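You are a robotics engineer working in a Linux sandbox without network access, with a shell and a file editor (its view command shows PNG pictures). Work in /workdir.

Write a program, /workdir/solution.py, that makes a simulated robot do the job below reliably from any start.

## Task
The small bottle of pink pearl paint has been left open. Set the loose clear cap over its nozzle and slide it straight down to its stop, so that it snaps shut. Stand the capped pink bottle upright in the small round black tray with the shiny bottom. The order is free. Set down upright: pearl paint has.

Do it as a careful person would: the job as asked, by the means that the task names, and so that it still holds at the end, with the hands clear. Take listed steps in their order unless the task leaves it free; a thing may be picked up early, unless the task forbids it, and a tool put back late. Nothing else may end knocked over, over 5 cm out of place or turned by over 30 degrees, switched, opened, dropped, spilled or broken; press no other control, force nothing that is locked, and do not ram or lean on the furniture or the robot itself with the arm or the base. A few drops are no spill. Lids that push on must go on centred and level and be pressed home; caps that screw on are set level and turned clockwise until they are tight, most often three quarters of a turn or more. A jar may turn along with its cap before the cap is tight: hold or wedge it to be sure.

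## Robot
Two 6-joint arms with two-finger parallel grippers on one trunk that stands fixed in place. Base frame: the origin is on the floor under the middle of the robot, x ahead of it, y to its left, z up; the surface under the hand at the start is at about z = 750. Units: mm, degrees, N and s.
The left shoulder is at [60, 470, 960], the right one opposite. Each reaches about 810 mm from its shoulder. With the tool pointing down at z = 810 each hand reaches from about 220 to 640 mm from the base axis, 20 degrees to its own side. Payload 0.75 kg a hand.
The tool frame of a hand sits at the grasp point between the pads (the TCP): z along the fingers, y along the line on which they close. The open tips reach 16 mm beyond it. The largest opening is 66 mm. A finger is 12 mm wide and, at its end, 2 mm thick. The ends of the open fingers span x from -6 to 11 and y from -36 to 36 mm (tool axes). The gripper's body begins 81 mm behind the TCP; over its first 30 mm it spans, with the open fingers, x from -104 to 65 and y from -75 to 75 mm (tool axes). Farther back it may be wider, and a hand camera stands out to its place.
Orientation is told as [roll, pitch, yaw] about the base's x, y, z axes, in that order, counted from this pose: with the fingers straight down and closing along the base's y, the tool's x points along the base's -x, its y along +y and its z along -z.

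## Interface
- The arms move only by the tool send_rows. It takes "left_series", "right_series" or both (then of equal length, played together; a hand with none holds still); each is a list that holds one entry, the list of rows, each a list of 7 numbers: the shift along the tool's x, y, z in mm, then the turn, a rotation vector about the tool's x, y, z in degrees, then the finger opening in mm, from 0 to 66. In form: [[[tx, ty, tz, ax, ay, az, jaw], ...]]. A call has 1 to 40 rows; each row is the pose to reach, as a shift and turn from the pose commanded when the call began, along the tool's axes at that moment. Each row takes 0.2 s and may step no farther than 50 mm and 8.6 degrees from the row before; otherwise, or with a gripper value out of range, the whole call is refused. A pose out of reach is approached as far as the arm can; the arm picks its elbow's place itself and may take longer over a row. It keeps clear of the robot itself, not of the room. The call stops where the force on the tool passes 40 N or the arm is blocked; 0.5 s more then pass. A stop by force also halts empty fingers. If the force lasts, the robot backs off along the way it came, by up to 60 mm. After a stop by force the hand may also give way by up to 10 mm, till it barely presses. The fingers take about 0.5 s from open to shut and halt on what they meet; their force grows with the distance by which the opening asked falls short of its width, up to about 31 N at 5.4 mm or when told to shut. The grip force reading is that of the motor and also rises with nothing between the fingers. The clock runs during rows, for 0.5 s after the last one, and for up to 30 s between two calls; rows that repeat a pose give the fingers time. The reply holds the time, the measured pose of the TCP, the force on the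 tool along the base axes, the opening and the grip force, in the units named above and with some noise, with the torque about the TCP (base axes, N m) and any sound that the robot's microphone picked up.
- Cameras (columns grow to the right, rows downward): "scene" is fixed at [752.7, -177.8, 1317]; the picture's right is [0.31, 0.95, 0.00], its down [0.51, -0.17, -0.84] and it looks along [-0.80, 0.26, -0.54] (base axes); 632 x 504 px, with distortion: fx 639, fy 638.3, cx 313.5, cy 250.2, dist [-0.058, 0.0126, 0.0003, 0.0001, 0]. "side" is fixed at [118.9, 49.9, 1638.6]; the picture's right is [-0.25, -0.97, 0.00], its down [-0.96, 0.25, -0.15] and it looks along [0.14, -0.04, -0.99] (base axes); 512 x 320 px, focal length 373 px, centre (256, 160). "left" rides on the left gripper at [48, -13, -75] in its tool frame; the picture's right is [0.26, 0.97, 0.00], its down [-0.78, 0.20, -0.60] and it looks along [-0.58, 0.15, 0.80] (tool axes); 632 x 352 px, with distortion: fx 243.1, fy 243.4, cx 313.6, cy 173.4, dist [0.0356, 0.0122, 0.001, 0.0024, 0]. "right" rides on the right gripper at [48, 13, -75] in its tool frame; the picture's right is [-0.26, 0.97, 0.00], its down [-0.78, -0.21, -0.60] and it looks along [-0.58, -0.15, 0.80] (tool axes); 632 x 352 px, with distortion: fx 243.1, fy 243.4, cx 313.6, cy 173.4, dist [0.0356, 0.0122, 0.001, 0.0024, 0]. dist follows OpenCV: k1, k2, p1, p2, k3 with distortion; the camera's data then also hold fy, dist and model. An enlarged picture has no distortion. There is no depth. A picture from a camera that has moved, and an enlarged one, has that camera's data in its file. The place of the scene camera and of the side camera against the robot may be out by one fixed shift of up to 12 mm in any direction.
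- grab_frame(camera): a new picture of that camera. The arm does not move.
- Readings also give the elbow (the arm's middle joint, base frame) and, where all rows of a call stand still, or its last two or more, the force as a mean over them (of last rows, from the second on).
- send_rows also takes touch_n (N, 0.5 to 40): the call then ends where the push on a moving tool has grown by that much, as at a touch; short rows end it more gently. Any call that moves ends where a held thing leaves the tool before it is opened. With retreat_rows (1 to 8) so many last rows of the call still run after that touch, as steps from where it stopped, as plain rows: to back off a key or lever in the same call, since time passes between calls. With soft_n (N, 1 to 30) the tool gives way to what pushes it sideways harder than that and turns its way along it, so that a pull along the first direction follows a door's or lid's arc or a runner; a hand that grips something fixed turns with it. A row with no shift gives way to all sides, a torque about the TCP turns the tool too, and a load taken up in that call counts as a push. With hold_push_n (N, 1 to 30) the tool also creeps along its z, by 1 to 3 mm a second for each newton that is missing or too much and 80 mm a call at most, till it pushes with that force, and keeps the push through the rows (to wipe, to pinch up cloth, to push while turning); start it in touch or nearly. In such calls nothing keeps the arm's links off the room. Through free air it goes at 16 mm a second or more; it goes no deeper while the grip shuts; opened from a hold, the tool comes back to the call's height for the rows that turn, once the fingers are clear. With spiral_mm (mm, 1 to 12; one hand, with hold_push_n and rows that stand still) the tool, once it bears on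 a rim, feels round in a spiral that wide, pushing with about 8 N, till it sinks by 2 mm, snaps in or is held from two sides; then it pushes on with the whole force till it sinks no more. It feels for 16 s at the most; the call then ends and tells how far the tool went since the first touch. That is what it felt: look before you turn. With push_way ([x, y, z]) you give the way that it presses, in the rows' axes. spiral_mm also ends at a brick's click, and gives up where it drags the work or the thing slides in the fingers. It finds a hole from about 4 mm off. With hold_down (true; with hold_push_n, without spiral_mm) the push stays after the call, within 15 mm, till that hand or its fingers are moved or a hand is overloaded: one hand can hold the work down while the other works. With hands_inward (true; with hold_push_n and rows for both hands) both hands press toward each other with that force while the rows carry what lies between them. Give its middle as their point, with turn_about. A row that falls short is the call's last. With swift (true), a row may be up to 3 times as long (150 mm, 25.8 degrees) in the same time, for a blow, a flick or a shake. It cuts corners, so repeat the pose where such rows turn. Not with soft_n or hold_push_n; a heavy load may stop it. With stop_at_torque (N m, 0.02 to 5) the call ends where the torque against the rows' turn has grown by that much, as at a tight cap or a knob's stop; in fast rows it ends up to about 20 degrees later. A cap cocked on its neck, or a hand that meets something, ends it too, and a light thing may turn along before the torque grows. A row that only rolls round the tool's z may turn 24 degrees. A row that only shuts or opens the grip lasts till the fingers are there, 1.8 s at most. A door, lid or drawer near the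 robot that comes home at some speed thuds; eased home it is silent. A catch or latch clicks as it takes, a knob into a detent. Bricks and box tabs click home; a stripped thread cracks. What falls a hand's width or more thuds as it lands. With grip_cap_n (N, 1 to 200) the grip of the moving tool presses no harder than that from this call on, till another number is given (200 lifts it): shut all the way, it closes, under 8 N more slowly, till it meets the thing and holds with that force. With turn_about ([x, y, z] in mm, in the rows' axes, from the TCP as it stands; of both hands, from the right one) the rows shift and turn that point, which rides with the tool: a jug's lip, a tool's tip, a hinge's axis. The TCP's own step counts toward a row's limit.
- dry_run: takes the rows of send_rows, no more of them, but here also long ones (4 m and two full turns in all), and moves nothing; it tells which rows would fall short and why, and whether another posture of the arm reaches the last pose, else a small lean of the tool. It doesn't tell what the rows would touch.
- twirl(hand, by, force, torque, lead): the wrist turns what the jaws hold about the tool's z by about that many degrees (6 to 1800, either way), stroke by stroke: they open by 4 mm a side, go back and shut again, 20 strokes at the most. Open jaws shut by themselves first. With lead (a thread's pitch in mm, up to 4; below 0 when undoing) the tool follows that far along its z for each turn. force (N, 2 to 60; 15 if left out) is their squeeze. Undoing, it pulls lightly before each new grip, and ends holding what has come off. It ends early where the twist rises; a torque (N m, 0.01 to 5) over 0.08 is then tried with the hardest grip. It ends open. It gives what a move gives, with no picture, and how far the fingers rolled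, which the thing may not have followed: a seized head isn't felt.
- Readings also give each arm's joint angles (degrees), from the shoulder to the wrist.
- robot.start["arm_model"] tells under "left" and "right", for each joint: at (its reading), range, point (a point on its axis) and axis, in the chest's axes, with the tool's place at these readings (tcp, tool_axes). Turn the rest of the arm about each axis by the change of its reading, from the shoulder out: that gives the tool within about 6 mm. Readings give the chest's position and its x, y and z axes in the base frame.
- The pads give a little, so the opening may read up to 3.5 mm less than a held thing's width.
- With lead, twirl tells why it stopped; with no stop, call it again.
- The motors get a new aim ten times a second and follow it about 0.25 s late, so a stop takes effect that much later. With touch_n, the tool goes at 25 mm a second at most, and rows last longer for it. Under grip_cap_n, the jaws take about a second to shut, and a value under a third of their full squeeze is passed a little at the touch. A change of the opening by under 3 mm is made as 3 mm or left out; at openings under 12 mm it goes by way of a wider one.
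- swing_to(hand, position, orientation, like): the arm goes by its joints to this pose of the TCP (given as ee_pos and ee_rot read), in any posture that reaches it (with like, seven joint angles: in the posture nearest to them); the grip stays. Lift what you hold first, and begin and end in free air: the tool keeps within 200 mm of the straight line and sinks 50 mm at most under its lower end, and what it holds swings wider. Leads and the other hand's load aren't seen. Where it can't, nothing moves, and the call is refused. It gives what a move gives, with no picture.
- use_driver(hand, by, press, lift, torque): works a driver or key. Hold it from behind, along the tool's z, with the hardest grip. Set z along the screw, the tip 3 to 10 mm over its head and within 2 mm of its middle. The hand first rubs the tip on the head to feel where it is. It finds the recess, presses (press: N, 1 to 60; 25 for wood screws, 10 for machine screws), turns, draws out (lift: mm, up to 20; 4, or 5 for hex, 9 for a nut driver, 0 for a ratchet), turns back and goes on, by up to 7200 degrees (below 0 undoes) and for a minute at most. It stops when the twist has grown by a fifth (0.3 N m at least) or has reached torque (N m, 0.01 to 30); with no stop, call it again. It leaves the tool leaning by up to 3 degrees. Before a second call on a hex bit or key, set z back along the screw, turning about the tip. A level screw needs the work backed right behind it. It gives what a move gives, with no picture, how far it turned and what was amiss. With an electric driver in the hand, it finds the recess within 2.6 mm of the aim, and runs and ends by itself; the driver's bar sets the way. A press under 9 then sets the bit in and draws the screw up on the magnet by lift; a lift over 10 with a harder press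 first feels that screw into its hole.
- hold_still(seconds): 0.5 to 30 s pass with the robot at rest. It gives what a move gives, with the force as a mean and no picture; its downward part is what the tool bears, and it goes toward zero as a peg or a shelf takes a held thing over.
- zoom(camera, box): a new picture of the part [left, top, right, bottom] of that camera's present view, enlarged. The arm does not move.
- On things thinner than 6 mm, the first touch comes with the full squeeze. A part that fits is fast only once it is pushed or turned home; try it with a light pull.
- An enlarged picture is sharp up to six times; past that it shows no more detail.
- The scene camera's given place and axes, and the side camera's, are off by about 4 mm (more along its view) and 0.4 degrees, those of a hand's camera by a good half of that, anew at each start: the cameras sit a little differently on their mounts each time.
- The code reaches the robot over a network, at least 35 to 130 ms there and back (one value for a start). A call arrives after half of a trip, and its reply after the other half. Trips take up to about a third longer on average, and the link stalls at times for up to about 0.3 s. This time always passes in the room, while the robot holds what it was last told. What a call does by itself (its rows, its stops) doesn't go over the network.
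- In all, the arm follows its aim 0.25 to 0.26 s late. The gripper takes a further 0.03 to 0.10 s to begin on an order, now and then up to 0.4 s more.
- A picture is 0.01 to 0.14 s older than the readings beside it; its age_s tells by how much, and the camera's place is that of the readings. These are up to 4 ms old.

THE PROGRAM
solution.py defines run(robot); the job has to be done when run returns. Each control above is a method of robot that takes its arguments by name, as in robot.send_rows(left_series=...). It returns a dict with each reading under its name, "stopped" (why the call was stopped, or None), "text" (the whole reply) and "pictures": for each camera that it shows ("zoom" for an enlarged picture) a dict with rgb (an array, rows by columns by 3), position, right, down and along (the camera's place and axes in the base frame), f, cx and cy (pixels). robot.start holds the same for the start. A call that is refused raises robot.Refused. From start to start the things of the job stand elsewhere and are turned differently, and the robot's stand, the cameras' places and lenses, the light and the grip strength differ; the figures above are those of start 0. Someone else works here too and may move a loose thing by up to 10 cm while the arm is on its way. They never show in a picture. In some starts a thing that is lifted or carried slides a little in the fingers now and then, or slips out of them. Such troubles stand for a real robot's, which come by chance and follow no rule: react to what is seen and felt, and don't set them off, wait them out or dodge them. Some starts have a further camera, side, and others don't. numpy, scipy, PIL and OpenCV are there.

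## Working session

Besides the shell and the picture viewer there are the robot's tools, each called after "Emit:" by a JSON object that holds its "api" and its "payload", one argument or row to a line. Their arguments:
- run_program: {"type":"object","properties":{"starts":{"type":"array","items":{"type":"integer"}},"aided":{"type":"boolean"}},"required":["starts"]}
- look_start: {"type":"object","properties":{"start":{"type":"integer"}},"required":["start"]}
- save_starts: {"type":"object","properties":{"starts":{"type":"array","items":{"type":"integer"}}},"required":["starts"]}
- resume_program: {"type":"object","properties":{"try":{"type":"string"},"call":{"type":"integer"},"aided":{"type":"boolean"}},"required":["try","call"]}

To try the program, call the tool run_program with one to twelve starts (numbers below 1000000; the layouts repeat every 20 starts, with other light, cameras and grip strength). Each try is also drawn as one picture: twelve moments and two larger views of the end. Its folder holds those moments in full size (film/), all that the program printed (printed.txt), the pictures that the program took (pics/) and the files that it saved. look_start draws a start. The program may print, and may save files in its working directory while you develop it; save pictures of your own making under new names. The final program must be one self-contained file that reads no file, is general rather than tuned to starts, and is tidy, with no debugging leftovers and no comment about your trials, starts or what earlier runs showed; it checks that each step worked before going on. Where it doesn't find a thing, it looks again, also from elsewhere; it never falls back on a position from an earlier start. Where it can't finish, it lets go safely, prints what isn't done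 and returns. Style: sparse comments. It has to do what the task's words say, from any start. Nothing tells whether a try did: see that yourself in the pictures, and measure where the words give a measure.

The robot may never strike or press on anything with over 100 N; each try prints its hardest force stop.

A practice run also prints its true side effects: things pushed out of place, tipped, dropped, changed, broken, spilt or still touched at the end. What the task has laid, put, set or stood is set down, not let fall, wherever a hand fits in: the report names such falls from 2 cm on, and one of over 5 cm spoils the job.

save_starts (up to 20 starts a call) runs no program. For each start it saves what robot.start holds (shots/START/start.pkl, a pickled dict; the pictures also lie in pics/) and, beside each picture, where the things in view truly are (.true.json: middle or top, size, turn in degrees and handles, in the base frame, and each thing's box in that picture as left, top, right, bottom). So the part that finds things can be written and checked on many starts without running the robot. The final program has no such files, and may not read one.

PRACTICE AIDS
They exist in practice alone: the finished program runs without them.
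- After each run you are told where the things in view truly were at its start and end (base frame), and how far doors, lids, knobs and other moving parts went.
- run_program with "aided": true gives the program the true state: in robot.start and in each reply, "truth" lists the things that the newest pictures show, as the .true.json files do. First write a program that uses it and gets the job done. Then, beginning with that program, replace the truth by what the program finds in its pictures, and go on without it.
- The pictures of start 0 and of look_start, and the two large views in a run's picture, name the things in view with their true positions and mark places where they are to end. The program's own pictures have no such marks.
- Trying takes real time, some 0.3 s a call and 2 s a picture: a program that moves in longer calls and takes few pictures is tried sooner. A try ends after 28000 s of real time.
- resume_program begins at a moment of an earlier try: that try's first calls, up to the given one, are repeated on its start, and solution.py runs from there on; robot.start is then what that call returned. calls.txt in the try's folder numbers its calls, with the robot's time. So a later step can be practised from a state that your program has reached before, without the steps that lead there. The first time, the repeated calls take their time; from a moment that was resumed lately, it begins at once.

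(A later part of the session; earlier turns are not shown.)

View /workdir/runs/036_start215/film.png

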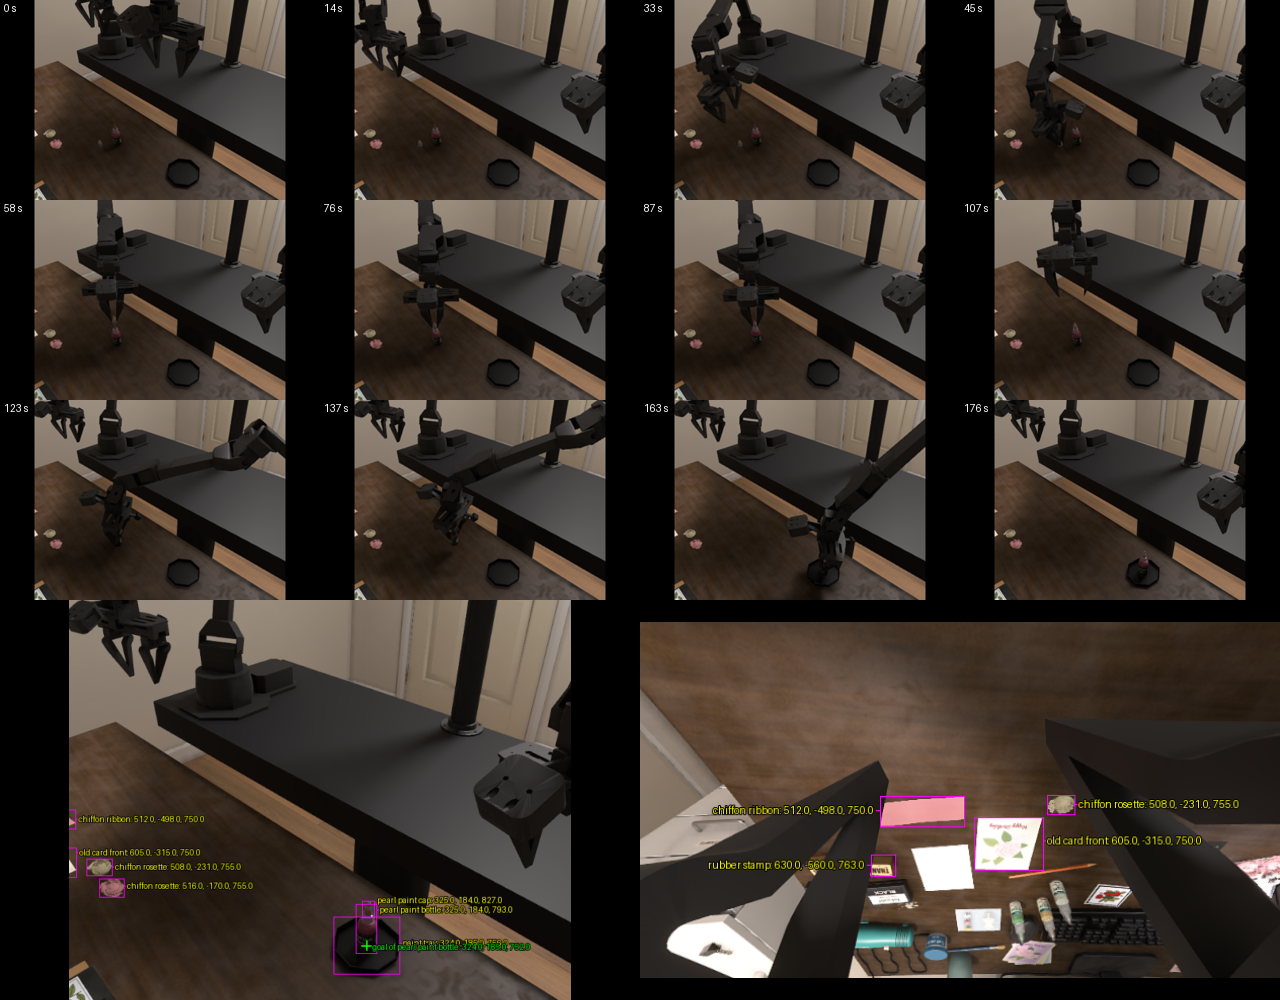

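View /workdir/runs/036_start210/film.png

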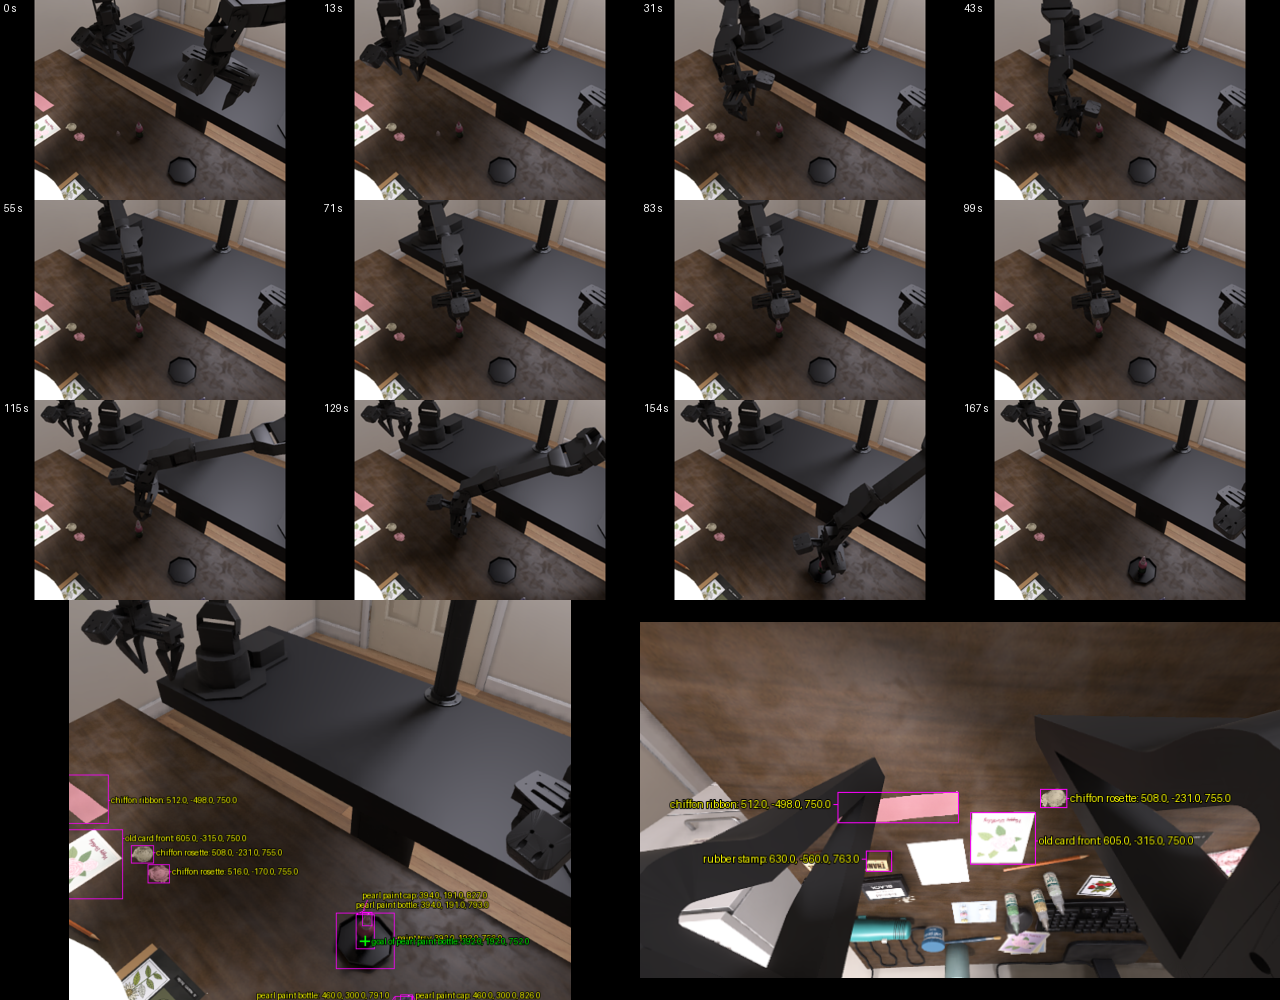

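```bash
cd /workdir && grep -nE "open\(|truth|pickle|imwrite|\.save|print\(|#" solution.py; echo ----; sed -n '/^class Job/,$p' solution.py | tail -420
```

```text
10:PLATE_EDGE, PLATE_TOP = 200.0, 790.0  # the plate that the arms stand on
61:# ---------------------------------------------------------------- shapes
63:# Pictures are read as pinkness, blueness and brightness of the logarithmic colours.
68:# A shape is a set of convex parts; a sign tells whether a part has more of the colour than its surroundings.
101:LABEL, SEAT = (6.0, 39.45), 65.2  # heights on the bottle: the label's edges and the stop of the cap
115:# ---------------------------------------------------------------- pictures
315:    # The clear cap fills its outline with a faint pink, and nothing round it has that tint.
364:# ---------------------------------------------------------------- arms
379:        self.limits[4, 0] = 4.0  # a straight wrist would flip over
461:    # Degrees that each joint gives under one newton metre.
476:        # How far each joint stays off its command while its angle falls and while it grows.
653:# ---------------------------------------------------------------- planning
658:# height, neck: where a thing is pinched, and where once it has slid; opening, least: the fingers on their way in, and
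659:# at the closest on its body; rest, dip: height of its middle and slope when it lies; leans: from which it comes to stand.
776:# ---------------------------------------------------------------- the job
785:# What a hand holds: the thing in the tool's axes, the opening that it was last seen with, and where it came from.
805:    # ---- seeing
838:            if flat and shape is not CAP:  # the label fits either way round
947:        shape = held.shape._replace(parts=held.shape.parts[:3])  # without the nozzle, which the cap may veil
965:    # ---- moving
1090:    # ---- the steps
1293:            print(f'Setback: {trouble}.')
1302:            print(f'Setback: {trouble}.')
1303:    print('The pink bottle stands capped in the tray.' if job.done else f'Not done: {"; ".join(job.left_undone())}.')
----
            self.survey(shape)
        if not self.knows(shape):
            raise Setback(f'the {shape.name} cannot be found')
        return self.known[shape.name]

    def track(self, hand, seen, reach, cover=(), wider=0):
        """Fits a thing again close to where it is expected, or failing that within the wider reach."""
        view = hand.look(np.vstack(seen.clouds), reach)
        again = view and match(view, seen.shape, seen.middle, [seen.axes], reach, [10, 10, 8, 4, 4, 4], cover)
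        if wider and not convincing(again, 0.3):
            again = self.identify(hand, seen.shape, seen.middle, wider, 0.3, cover) or again
        if not convincing(again, 0.3, 0.35) or angle_between(again.axis, seen.axis) > 25:
            self.lost.add(seen.shape.name)
            raise Setback(f'the {seen.shape.name} is lost from sight')
        return again

    def locate(self, hand, seen):
        """Finds a thing on arriving above it, also if it has been moved meanwhile."""
        name = seen.shape.name
        cover = hand.to_room(self.load.held).clouds if self.load else []
        if seen.shape is TRAY:
            cover += [cloud for other in self.others(CAP, TRAY) for cloud in other.clouds]
        again = self.identify(hand, seen.shape, seen.middle, 22, 0.25 if seen.shape is TRAY else 0.4, cover)
        if again:
            return self.accept(hand, again)
        self.lost.add(name)
        for camera in (hand, self.scene):
            self.scan(camera, [seen.shape], cover)
            if self.knows(seen.shape):
                return self.known[name]
        raise Setback(f'the {name} is no longer where it was')

    def confirm(self, hand, seen):
        again = self.locate(hand, seen)
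        if apart(again.middle, seen.middle) > 35 or angle_between(again.axis, seen.axis) > 20:
            raise Replan
        return again

    def wears_cap(self, hand, bottle):
        """Under the clear cap the nozzle looks much paler than the bottle's shoulder."""
        view = hand.look(np.vstack(bottle.clouds), 5)
        if view is None:
            raise Replan
        return (ring_colour(view, bottle, 12.6, 44) - ring_colour(view, bottle, 3.0, 74))[PINK] > 0.19

    def hangs_by_neck(self):
        """Tells it from the opening; it is a setback when this first shows, or when the fingers are empty."""
        hand, held, width, origin = self.load
        grip = GRIP[held.shape.name]
        if not hand.holds:
            raise Setback(f'the {held.shape.name} has slipped out')
        if hand.opening < grip.least:
            self.load = Load(hand, held._replace(foot=PINCH - grip.neck * held.axis), hand.opening, origin)
            if width >= grip.least:
                raise Setback(f'the {held.shape.name} has slid to its neck')
        return hand.opening < grip.least

    def weigh_up(self):
        """Measures anew how the thing sits in the fingers."""
        if self.hangs_by_neck():
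            return
        hand, held, width, _ = self.load
        seen, R = hand.to_room(held), hand.pose()[1]
        shape = held.shape._replace(parts=held.shape.parts[:3])  # without the nozzle, which the cap may veil
        view = hand.look(np.vstack(seen.clouds), 8)
        behind = [cloud for other in self.others(TRAY) for cloud in other.clouds]
        doubt = [4, 1, 4, 1.5, 10, 1.5]
        best = view and refine(view, shape, seen.foot, seen.axes, view.fingers + behind, doubt, R)
        steady = abs(hand.opening - width) < 0.6
        if view and not (steady and best and best.score > 0.77):
            swings = [turn(a * R[:, 1]) @ seen.axes for a in (0, -8, 8, -16, 16, -28, 28)]
            for drop in np.array([0, 0.2, 0.4, 0.6]) * shape.middle[2]:
                slid = match(view, shape, seen.middle - drop * UP, swings, 5, doubt, behind, R, tries=2)
                if convincing(slid, 0.7 * best.share if best else 0.3) and slid.score > (best.score if best else 0) + 0.05:
                    best = slid
        best = best and best._replace(shape=held.shape)
        if convincing(best, 0.2):
            self.load = self.load._replace(held=hand.to_tool(best), width=hand.opening)
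        elif not steady:
            raise Setback(f'the {held.shape.name} has shifted in the fingers')

    # ---- moving

    def free_spots(self, shape, near):
        """Places between the arms with room around them, nearest first."""
        spots = [np.array([x, y, TABLE], float) for x in range(270, 391, 30) for y in range(-150, 151, 30)]
        spots = [spot for spot in spots if all(apart(spot, seen.middle) > 85 for seen in self.others(shape))]
        return sorted(spots, key=lambda spot: apart(spot, near))

    def lift(self, hand):
        p = hand.pose()[0]
        if p[2] < CRUISE - 6:
            hand.go(at_height(p, CRUISE))

    def park(self, *hands):
        for hand in hands:
            home = np.array([300.0, 380.0 * hand.sign, 1000.0])
            if not hand.aim_known or np.linalg.norm(hand.pose()[0] - home) > 40:
                if hand.pose()[0][2] < 925:
                    hand.shift((945 - hand.pose()[0][2]) * UP)
                hand.swing(home, tool_axes(-15 * hand.sign))

    def travel(self, hand, p, R):
        self.park(*(other for other in self.hands if other is not hand or not hand.aim_known))
        self.lift(hand)
        hand.go(p, R)

    def approach(self, hand, seen, p, R):
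        """Brings the hand above the pose (p, R) and finds the thing again from there."""
        self.travel(hand, way_in(p, R)[0], R)
        hand.grip(66)
        hand.calibrate()
        self.scan(hand, [shape for shape in (BOTTLE, OTHER_BOTTLE) if shape is not seen.shape])
        return self.confirm(hand, seen)

    def pick(self, hand, seen, R, part=lambda seen: seen):
        """Grips a thing, or that part of it, with the thing kept in view on the way down."""
        def follow(again):
            nonlocal seen, R
            if not seen.upright:
                R = turn((azimuth(again.axis) - azimuth(seen.axis)) * UP) @ R
            seen = again
            return grip_place(part(seen), R)

        shape = part(seen).shape
        opening = GRIP[shape.name].opening
        p = follow(self.approach(hand, seen, grip_place(part(seen), R), R))
        if clearance(p + gripper_points(opening) @ R.T, self.others(CAP, seen.shape)) < 1:
            raise Replan
        hand.grip(opening)
        hand.settle(way_in(p, R)[0], R, 6.0, step=10)
        for _ in range(3):
            hand.settle(way_in(p, R)[1], R, 2.5, step=10)
            before, p = p, follow(self.accept(hand, self.track(hand, seen, 10, wider=40)))
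            if apart(p, before) < 10:
                break
        for _ in range(4):
            hand.settle(p, R, 0.9, step=10)
            p = follow(self.track(hand, seen, 6))
            if np.linalg.norm(p - hand.pose()[0]) < 1.8:
                break
        hand.grip(0)
        if hand.opening < GRIP[shape.name].least:
            raise Setback(f'the fingers missed the {shape.name}')
        self.load = Load(hand, hand.to_tool(part(seen)), hand.opening, at_height(seen.middle, TABLE))
        self.known.pop(shape.name, None)
        return seen

    def stance_at(self, goal, others):
        """The easiest axes for holding the load in the place and attitude of the goal; None if there are none."""
        effort, R = best_stance(self.load.hand, goal, tilt_of(self.load.held.axis), others)
        return R if effort < np.inf else None

    def new_stance(self, goal, others):
        R = self.stance_at(goal, others)
        if R is None:
            raise Setback(f'the {self.load.hand.name} hand cannot get to the new place')
        return R

    def hold_over(self, goal, R, height=0.0):
        """The tool's pose, near those axes, that holds the load that high above the goal and in its attitude."""
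        held = self.load.held
        slop = max(GRIP[held.shape.name].leans) if goal.foot[2] < TABLE + 20 else 0
        axis = R @ held.axis
        R = turn(unit(np.cross(axis, goal.axis)) * max(0, angle_between(axis, goal.axis) - slop)) @ R
        return goal.foot + height * UP - R @ held.foot, R

    def carry(self, goal, R):
        """Takes the load above the goal, as low as what stands in the way allows, and checks it after each leg."""
        hand, held, *_ = self.load
        seen = hand.to_room(held)
        height, room = (TABLE + 30, 35) if seen.upright and goal.upright else (TABLE + 45, 90)
        way = np.linspace(at_height(seen.middle, TABLE + 45), at_height(goal.middle, TABLE + 45), 20)
        if BOTTLE.name in self.lost or clearance(way, self.others(TRAY, CAP)) < room:
            height = TABLE + 112
        hand.go(hand.pose()[0] + max(0.0, height - seen.foot[2]) * UP, step=8)
        for _ in range(8):
            self.weigh_up()
            p, R = self.hold_over(goal, R, height - goal.foot[2])
            legs = 1 + np.linalg.norm(p - hand.pose()[0]) // 70
            hand.go(*hand.part_way(p, R, 1 / legs), step=10)
            if legs == 1:
                break
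        self.weigh_up()

    def set_down(self, goal, R, gap=5.0):
        """Lowers the load into the place and attitude of the goal, feeling for the last gap, lets go and leaves."""
        hand = self.load.hand
        p, R = self.hold_over(goal, R)
        for height, tolerance in ((gap + 9, 6.0), (gap, 1.5)):
            self.hangs_by_neck()
            hand.settle(p + height * UP, R, tolerance, step=8)
        if not hand.bear_down(p, R, 3.0, p[2] - 12) or hand.pose()[0][2] > p[2] + 8:
            raise Setback(f'the {goal.shape.name} did not touch down where it should')
        self.known[goal.shape.name] = goal
        self.let_go(hand)

    def let_go(self, hand):
        self.load = None
        hand.go(load=0)
        hand.grip(hand.opening + 20)
        p, R = hand.pose()
        hand.go(way_in(p, R)[1], R, step=8)
        self.lift(hand)
        hand.grip(66)

    # ---- the steps

    def restand(self, seen):
        """Stands a thing between the arms, or lays it so that it can be stood up next; False if that cannot help."""
        shape, others = seen.shape, self.others(seen.shape)

        def plan_for(start, goal):
            return best_carry(self.hands, start, goal, others, others)

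        near = BETWEEN_ARMS if seen.upright else np.clip(seen.middle, [300, -120, 0], [340, 120, TABLE])
        options = []
        for rank, spot in enumerate(self.free_spots(shape, near)[:8]):
            plan = plan_for(seen, standing(shape, spot))
            options += [(plan.effort + 2 * rank, plan)] if plan else []
            if seen.upright and options:
                break
            for yaw in () if seen.upright else (45, -45):
                plan = plan_for(seen, lying(shape, spot, yaw))
                then = plan and plan_for(plan.goal, standing(shape, spot))
                options += [(plan.effort + then.effort + 15 + 2 * rank, plan)] if then else []
        if not options:
            return False
        _, hand, first, last, goal = min(options, key=lambda option: option[0])[1]
        if seen.upright and apart(goal.foot, seen.foot) < 12:
            return False
        self.pick(hand, seen, first)
        self.carry(goal, last)
        self.set_down(goal, last, gap=9.0)
        self.locate(hand, goal)
        return True

    def rearrange(self, *things):
        """Moves the first of these things that a hand can get at to a better place."""
        if not any(self.restand(seen) for seen in things):
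            self.lost.add(things[0].shape.name)
            raise Setback(f'no hand can get at the {things[0].shape.name}')

    def seat_stance(self, bottle):
        """A plan for holding the cap on that bottle, or None."""
        others = self.others(CAP, BOTTLE)
        return best_carry(self.hands, cap_on(bottle), cap_on(bottle), others, others)

    def cap_bottle(self, cap, bottle):
        plan = cap.upright and best_carry(self.hands, cap, cap_on(bottle), self.others(CAP), self.others(CAP, BOTTLE))
        if not plan:
            return self.rearrange(cap, bottle) if self.seat_stance(bottle) else self.rearrange(bottle)
        hand, R = plan.hand, plan.last
        self.pick(hand, cap, plan.first)
        self.cap_tried = True
        self.lift(hand)
        for _ in range(4):
            p, R = self.hold_over(cap_on(standing(BOTTLE, bottle.foot)), R, 46)
            hand.go(p - 20 * at_height(R[:, 2], 0), R)
            before, bottle = bottle, self.locate(hand, bottle)
            if not bottle.upright:
                raise Setback('the pink bottle has fallen')
            if apart(bottle.foot, before.foot) < 8:
                break
            R = self.new_stance(cap_on(standing(BOTTLE, bottle.foot)), self.others(CAP, BOTTLE))
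        self.weigh_up()
        for height in (32, 24, 24, 24, 24):
            hand.settle(*self.hold_over(cap_on(bottle), R, height), 0.8 if height < 30 else 4.0, step=8)
            if abs(hand.opening - self.load.width) > 0.6:
                self.weigh_up()
            bottle = self.accept(hand, self.track(hand, bottle, 8, hand.to_room(self.load.held).clouds))
            cap = hand.to_room(self.load.held)
            if height < 30 and apart(cap.foot, bottle.foot) < 1.2 and angle_between(cap.axis, UP) < 1.5:
                break
        p, R = self.hold_over(cap_on(bottle), R)
        hand.settle(p + 12 * UP, R, 0.9, step=4)
        again = self.track(hand, bottle, 6, hand.to_room(self.load.held).clouds)
        if apart(again.foot, bottle.foot) > 4 or not again.upright:
            raise Setback('the nozzle has not gone into the cap')
        hand.settle(p + 4 * UP, R, 0.9, step=3)
        self.press(bottle, R)

    def press(self, bottle, R):
        """Presses the held cap home, harder each time, until the bottle follows a light pull."""
        hand, held, *_ = self.load
        p, R = self.hold_over(cap_on(bottle), R)
        self.load = None
        for push in (16.0, 23.0, 30.0):
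            hand.bear_down(p, R, push, p[2] - 5)
            hand.go(load=0)
            seated = hand.pose()[0]
            for _ in range(3):
                if hand.pose()[0][2] < seated[2] + 5.5:
                    hand.go(seated + 8 * UP, R, step=3, load=0)
            try:
                raised = self.track(hand, bottle, 10, hand.to_room(held).clouds)
            finally:
                hand.bear_down(seated, R, 3.0, seated[2] - 5)
            self.snapped = raised.foot[2] > bottle.foot[2] + 3.5
            if self.snapped:
                return self.let_go(hand)
        raise Setback('the cap does not snap shut')

    def look_at(self, bottle):
        """Brings a hand above the standing bottle, ready to take its cap."""
        plan = self.seat_stance(bottle)
        if plan is None:
            self.rearrange(bottle)
            raise Replan
        hand, R = plan.hand, plan.first
        return hand, R, self.approach(hand, bottle, grip_place(cap_on(bottle), R), R)

    def deliver(self, bottle, tray):
        goal = standing(BOTTLE, at_height(tray.foot, TRAY_FLOOR))
        others = self.others(BOTTLE)
        plan = best_carry(self.hands, bottle, goal, others, others)
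        if plan is None:
            return self.rearrange(bottle)
        hand, R = plan.hand, plan.last
        self.pick(hand, bottle, plan.first)
        for _ in range(4):
            self.carry(goal, R)
            tray = self.locate(hand, tray)
            before, goal = goal, standing(BOTTLE, at_height(tray.foot, TRAY_FLOOR))
            if apart(goal.foot, before.foot) < 8:
                break
            R = self.new_stance(goal, self.others(BOTTLE))
        self.set_down(goal, R)
        self.inspect(hand, self.confirm(hand, goal))

    def inspect(self, hand, bottle):
        self.snapped = self.wears_cap(hand, bottle)
        self.confirm(hand, self.known[TRAY.name])
        self.done = self.snapped and bottle.upright and self.off_tray(bottle) < 18

    def advance(self):
        """Does the next thing that is needed."""
        bottle = self.find(BOTTLE)
        if not bottle.upright:
            return self.rearrange(bottle)
        if self.snapped:
            tray = self.find(TRAY)
            if self.off_tray(bottle) >= 18:
                return self.deliver(bottle, tray)
            hand, _, bottle = self.look_at(bottle)
            return self.inspect(hand, bottle)
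        if self.cap_tried and not self.knows(CAP):
            hand, R, bottle = self.look_at(bottle)
            if self.wears_cap(hand, bottle):
                return self.press(self.pick(hand, bottle, R, cap_on), R)
        self.cap_bottle(self.find(CAP), self.find(BOTTLE))

    def take_back(self):
        """Brings the load over the place it came from, or another free one; one that has slid stays if there is room."""
        hand = self.load.hand
        if not hand.aim_known:
            p, R = hand.pose()
            hand.swing(p + 25 * UP, R)
        self.load = self.load._replace(width=hand.opening)
        slid = self.hangs_by_neck()
        seen = hand.to_room(self.load.held)
        shape, others = seen.shape, self.others(seen.shape)
        if slid and clearance(at_height(seen.foot, TABLE + 10)[None], others) > 17:
            return
        for spot in [self.load.origin] + self.free_spots(shape, seen.middle):
            goal = standing(shape, spot) if seen.axis[2] > 0.7 else lying(shape, spot, azimuth(seen.axis))
            R = self.stance_at(goal, others)
            if R is not None:
                self.carry(goal, R)
                hand.settle(*self.hold_over(goal, R, 22), 3.0, step=8)
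                self.known[shape.name] = goal
                return

    def free_hands(self):
        """Lowers what may still be held until it rests, lets go and takes the hands away."""
        load, self.load = self.load, None
        if load and load.hand.holds:
            load.hand.bear_down(*load.hand.pose(), 3.0, TABLE + 10)
        for hand in self.hands:
            if hand.jaw == 0 or hand.pose()[0][2] < CRUISE - 15:
                hand.grip(np.clip(hand.opening + 20, 30, 66))
                hand.shift(-42 * hand.pose()[1][:, 2])
        self.park(*self.hands)

    def recover(self):
        for hand in self.hands:
            if hand.pose()[0][2] < 925:
                hand.failed_axes.append(hand.pose()[1])
        if self.load and self.load.hand.holds:
            self.take_back()
        self.free_hands()

    def left_undone(self):
        bottle = self.known.get(BOTTLE.name)
        steps = {'the cap is not snapped onto the pink bottle': self.snapped,
                 'the pink bottle is not standing in the tray': bottle and bottle.upright and self.off_tray(bottle) < 18}
        return [text for text, holds in steps.items() if not holds] or ['the result could not be checked']


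def run(robot):
    job = Job(robot)
    step, setbacks = job.advance, 0
    for _ in range(60):
        try:
            step()
            step = job.advance
        except Replan:
            step = job.advance
        except (Setback, robot.Refused) as trouble:
            print(f'Setback: {trouble}.')
            step, setbacks = job.recover, setbacks + 1
        if job.done or setbacks > 10:
            break
    for _ in range(3):
        try:
            job.free_hands()
            break
        except (Setback, robot.Refused) as trouble:
            print(f'Setback: {trouble}.')
    print('The pink bottle stands capped in the tray.' if job.done else f'Not done: {"; ".join(job.left_undone())}.')
```

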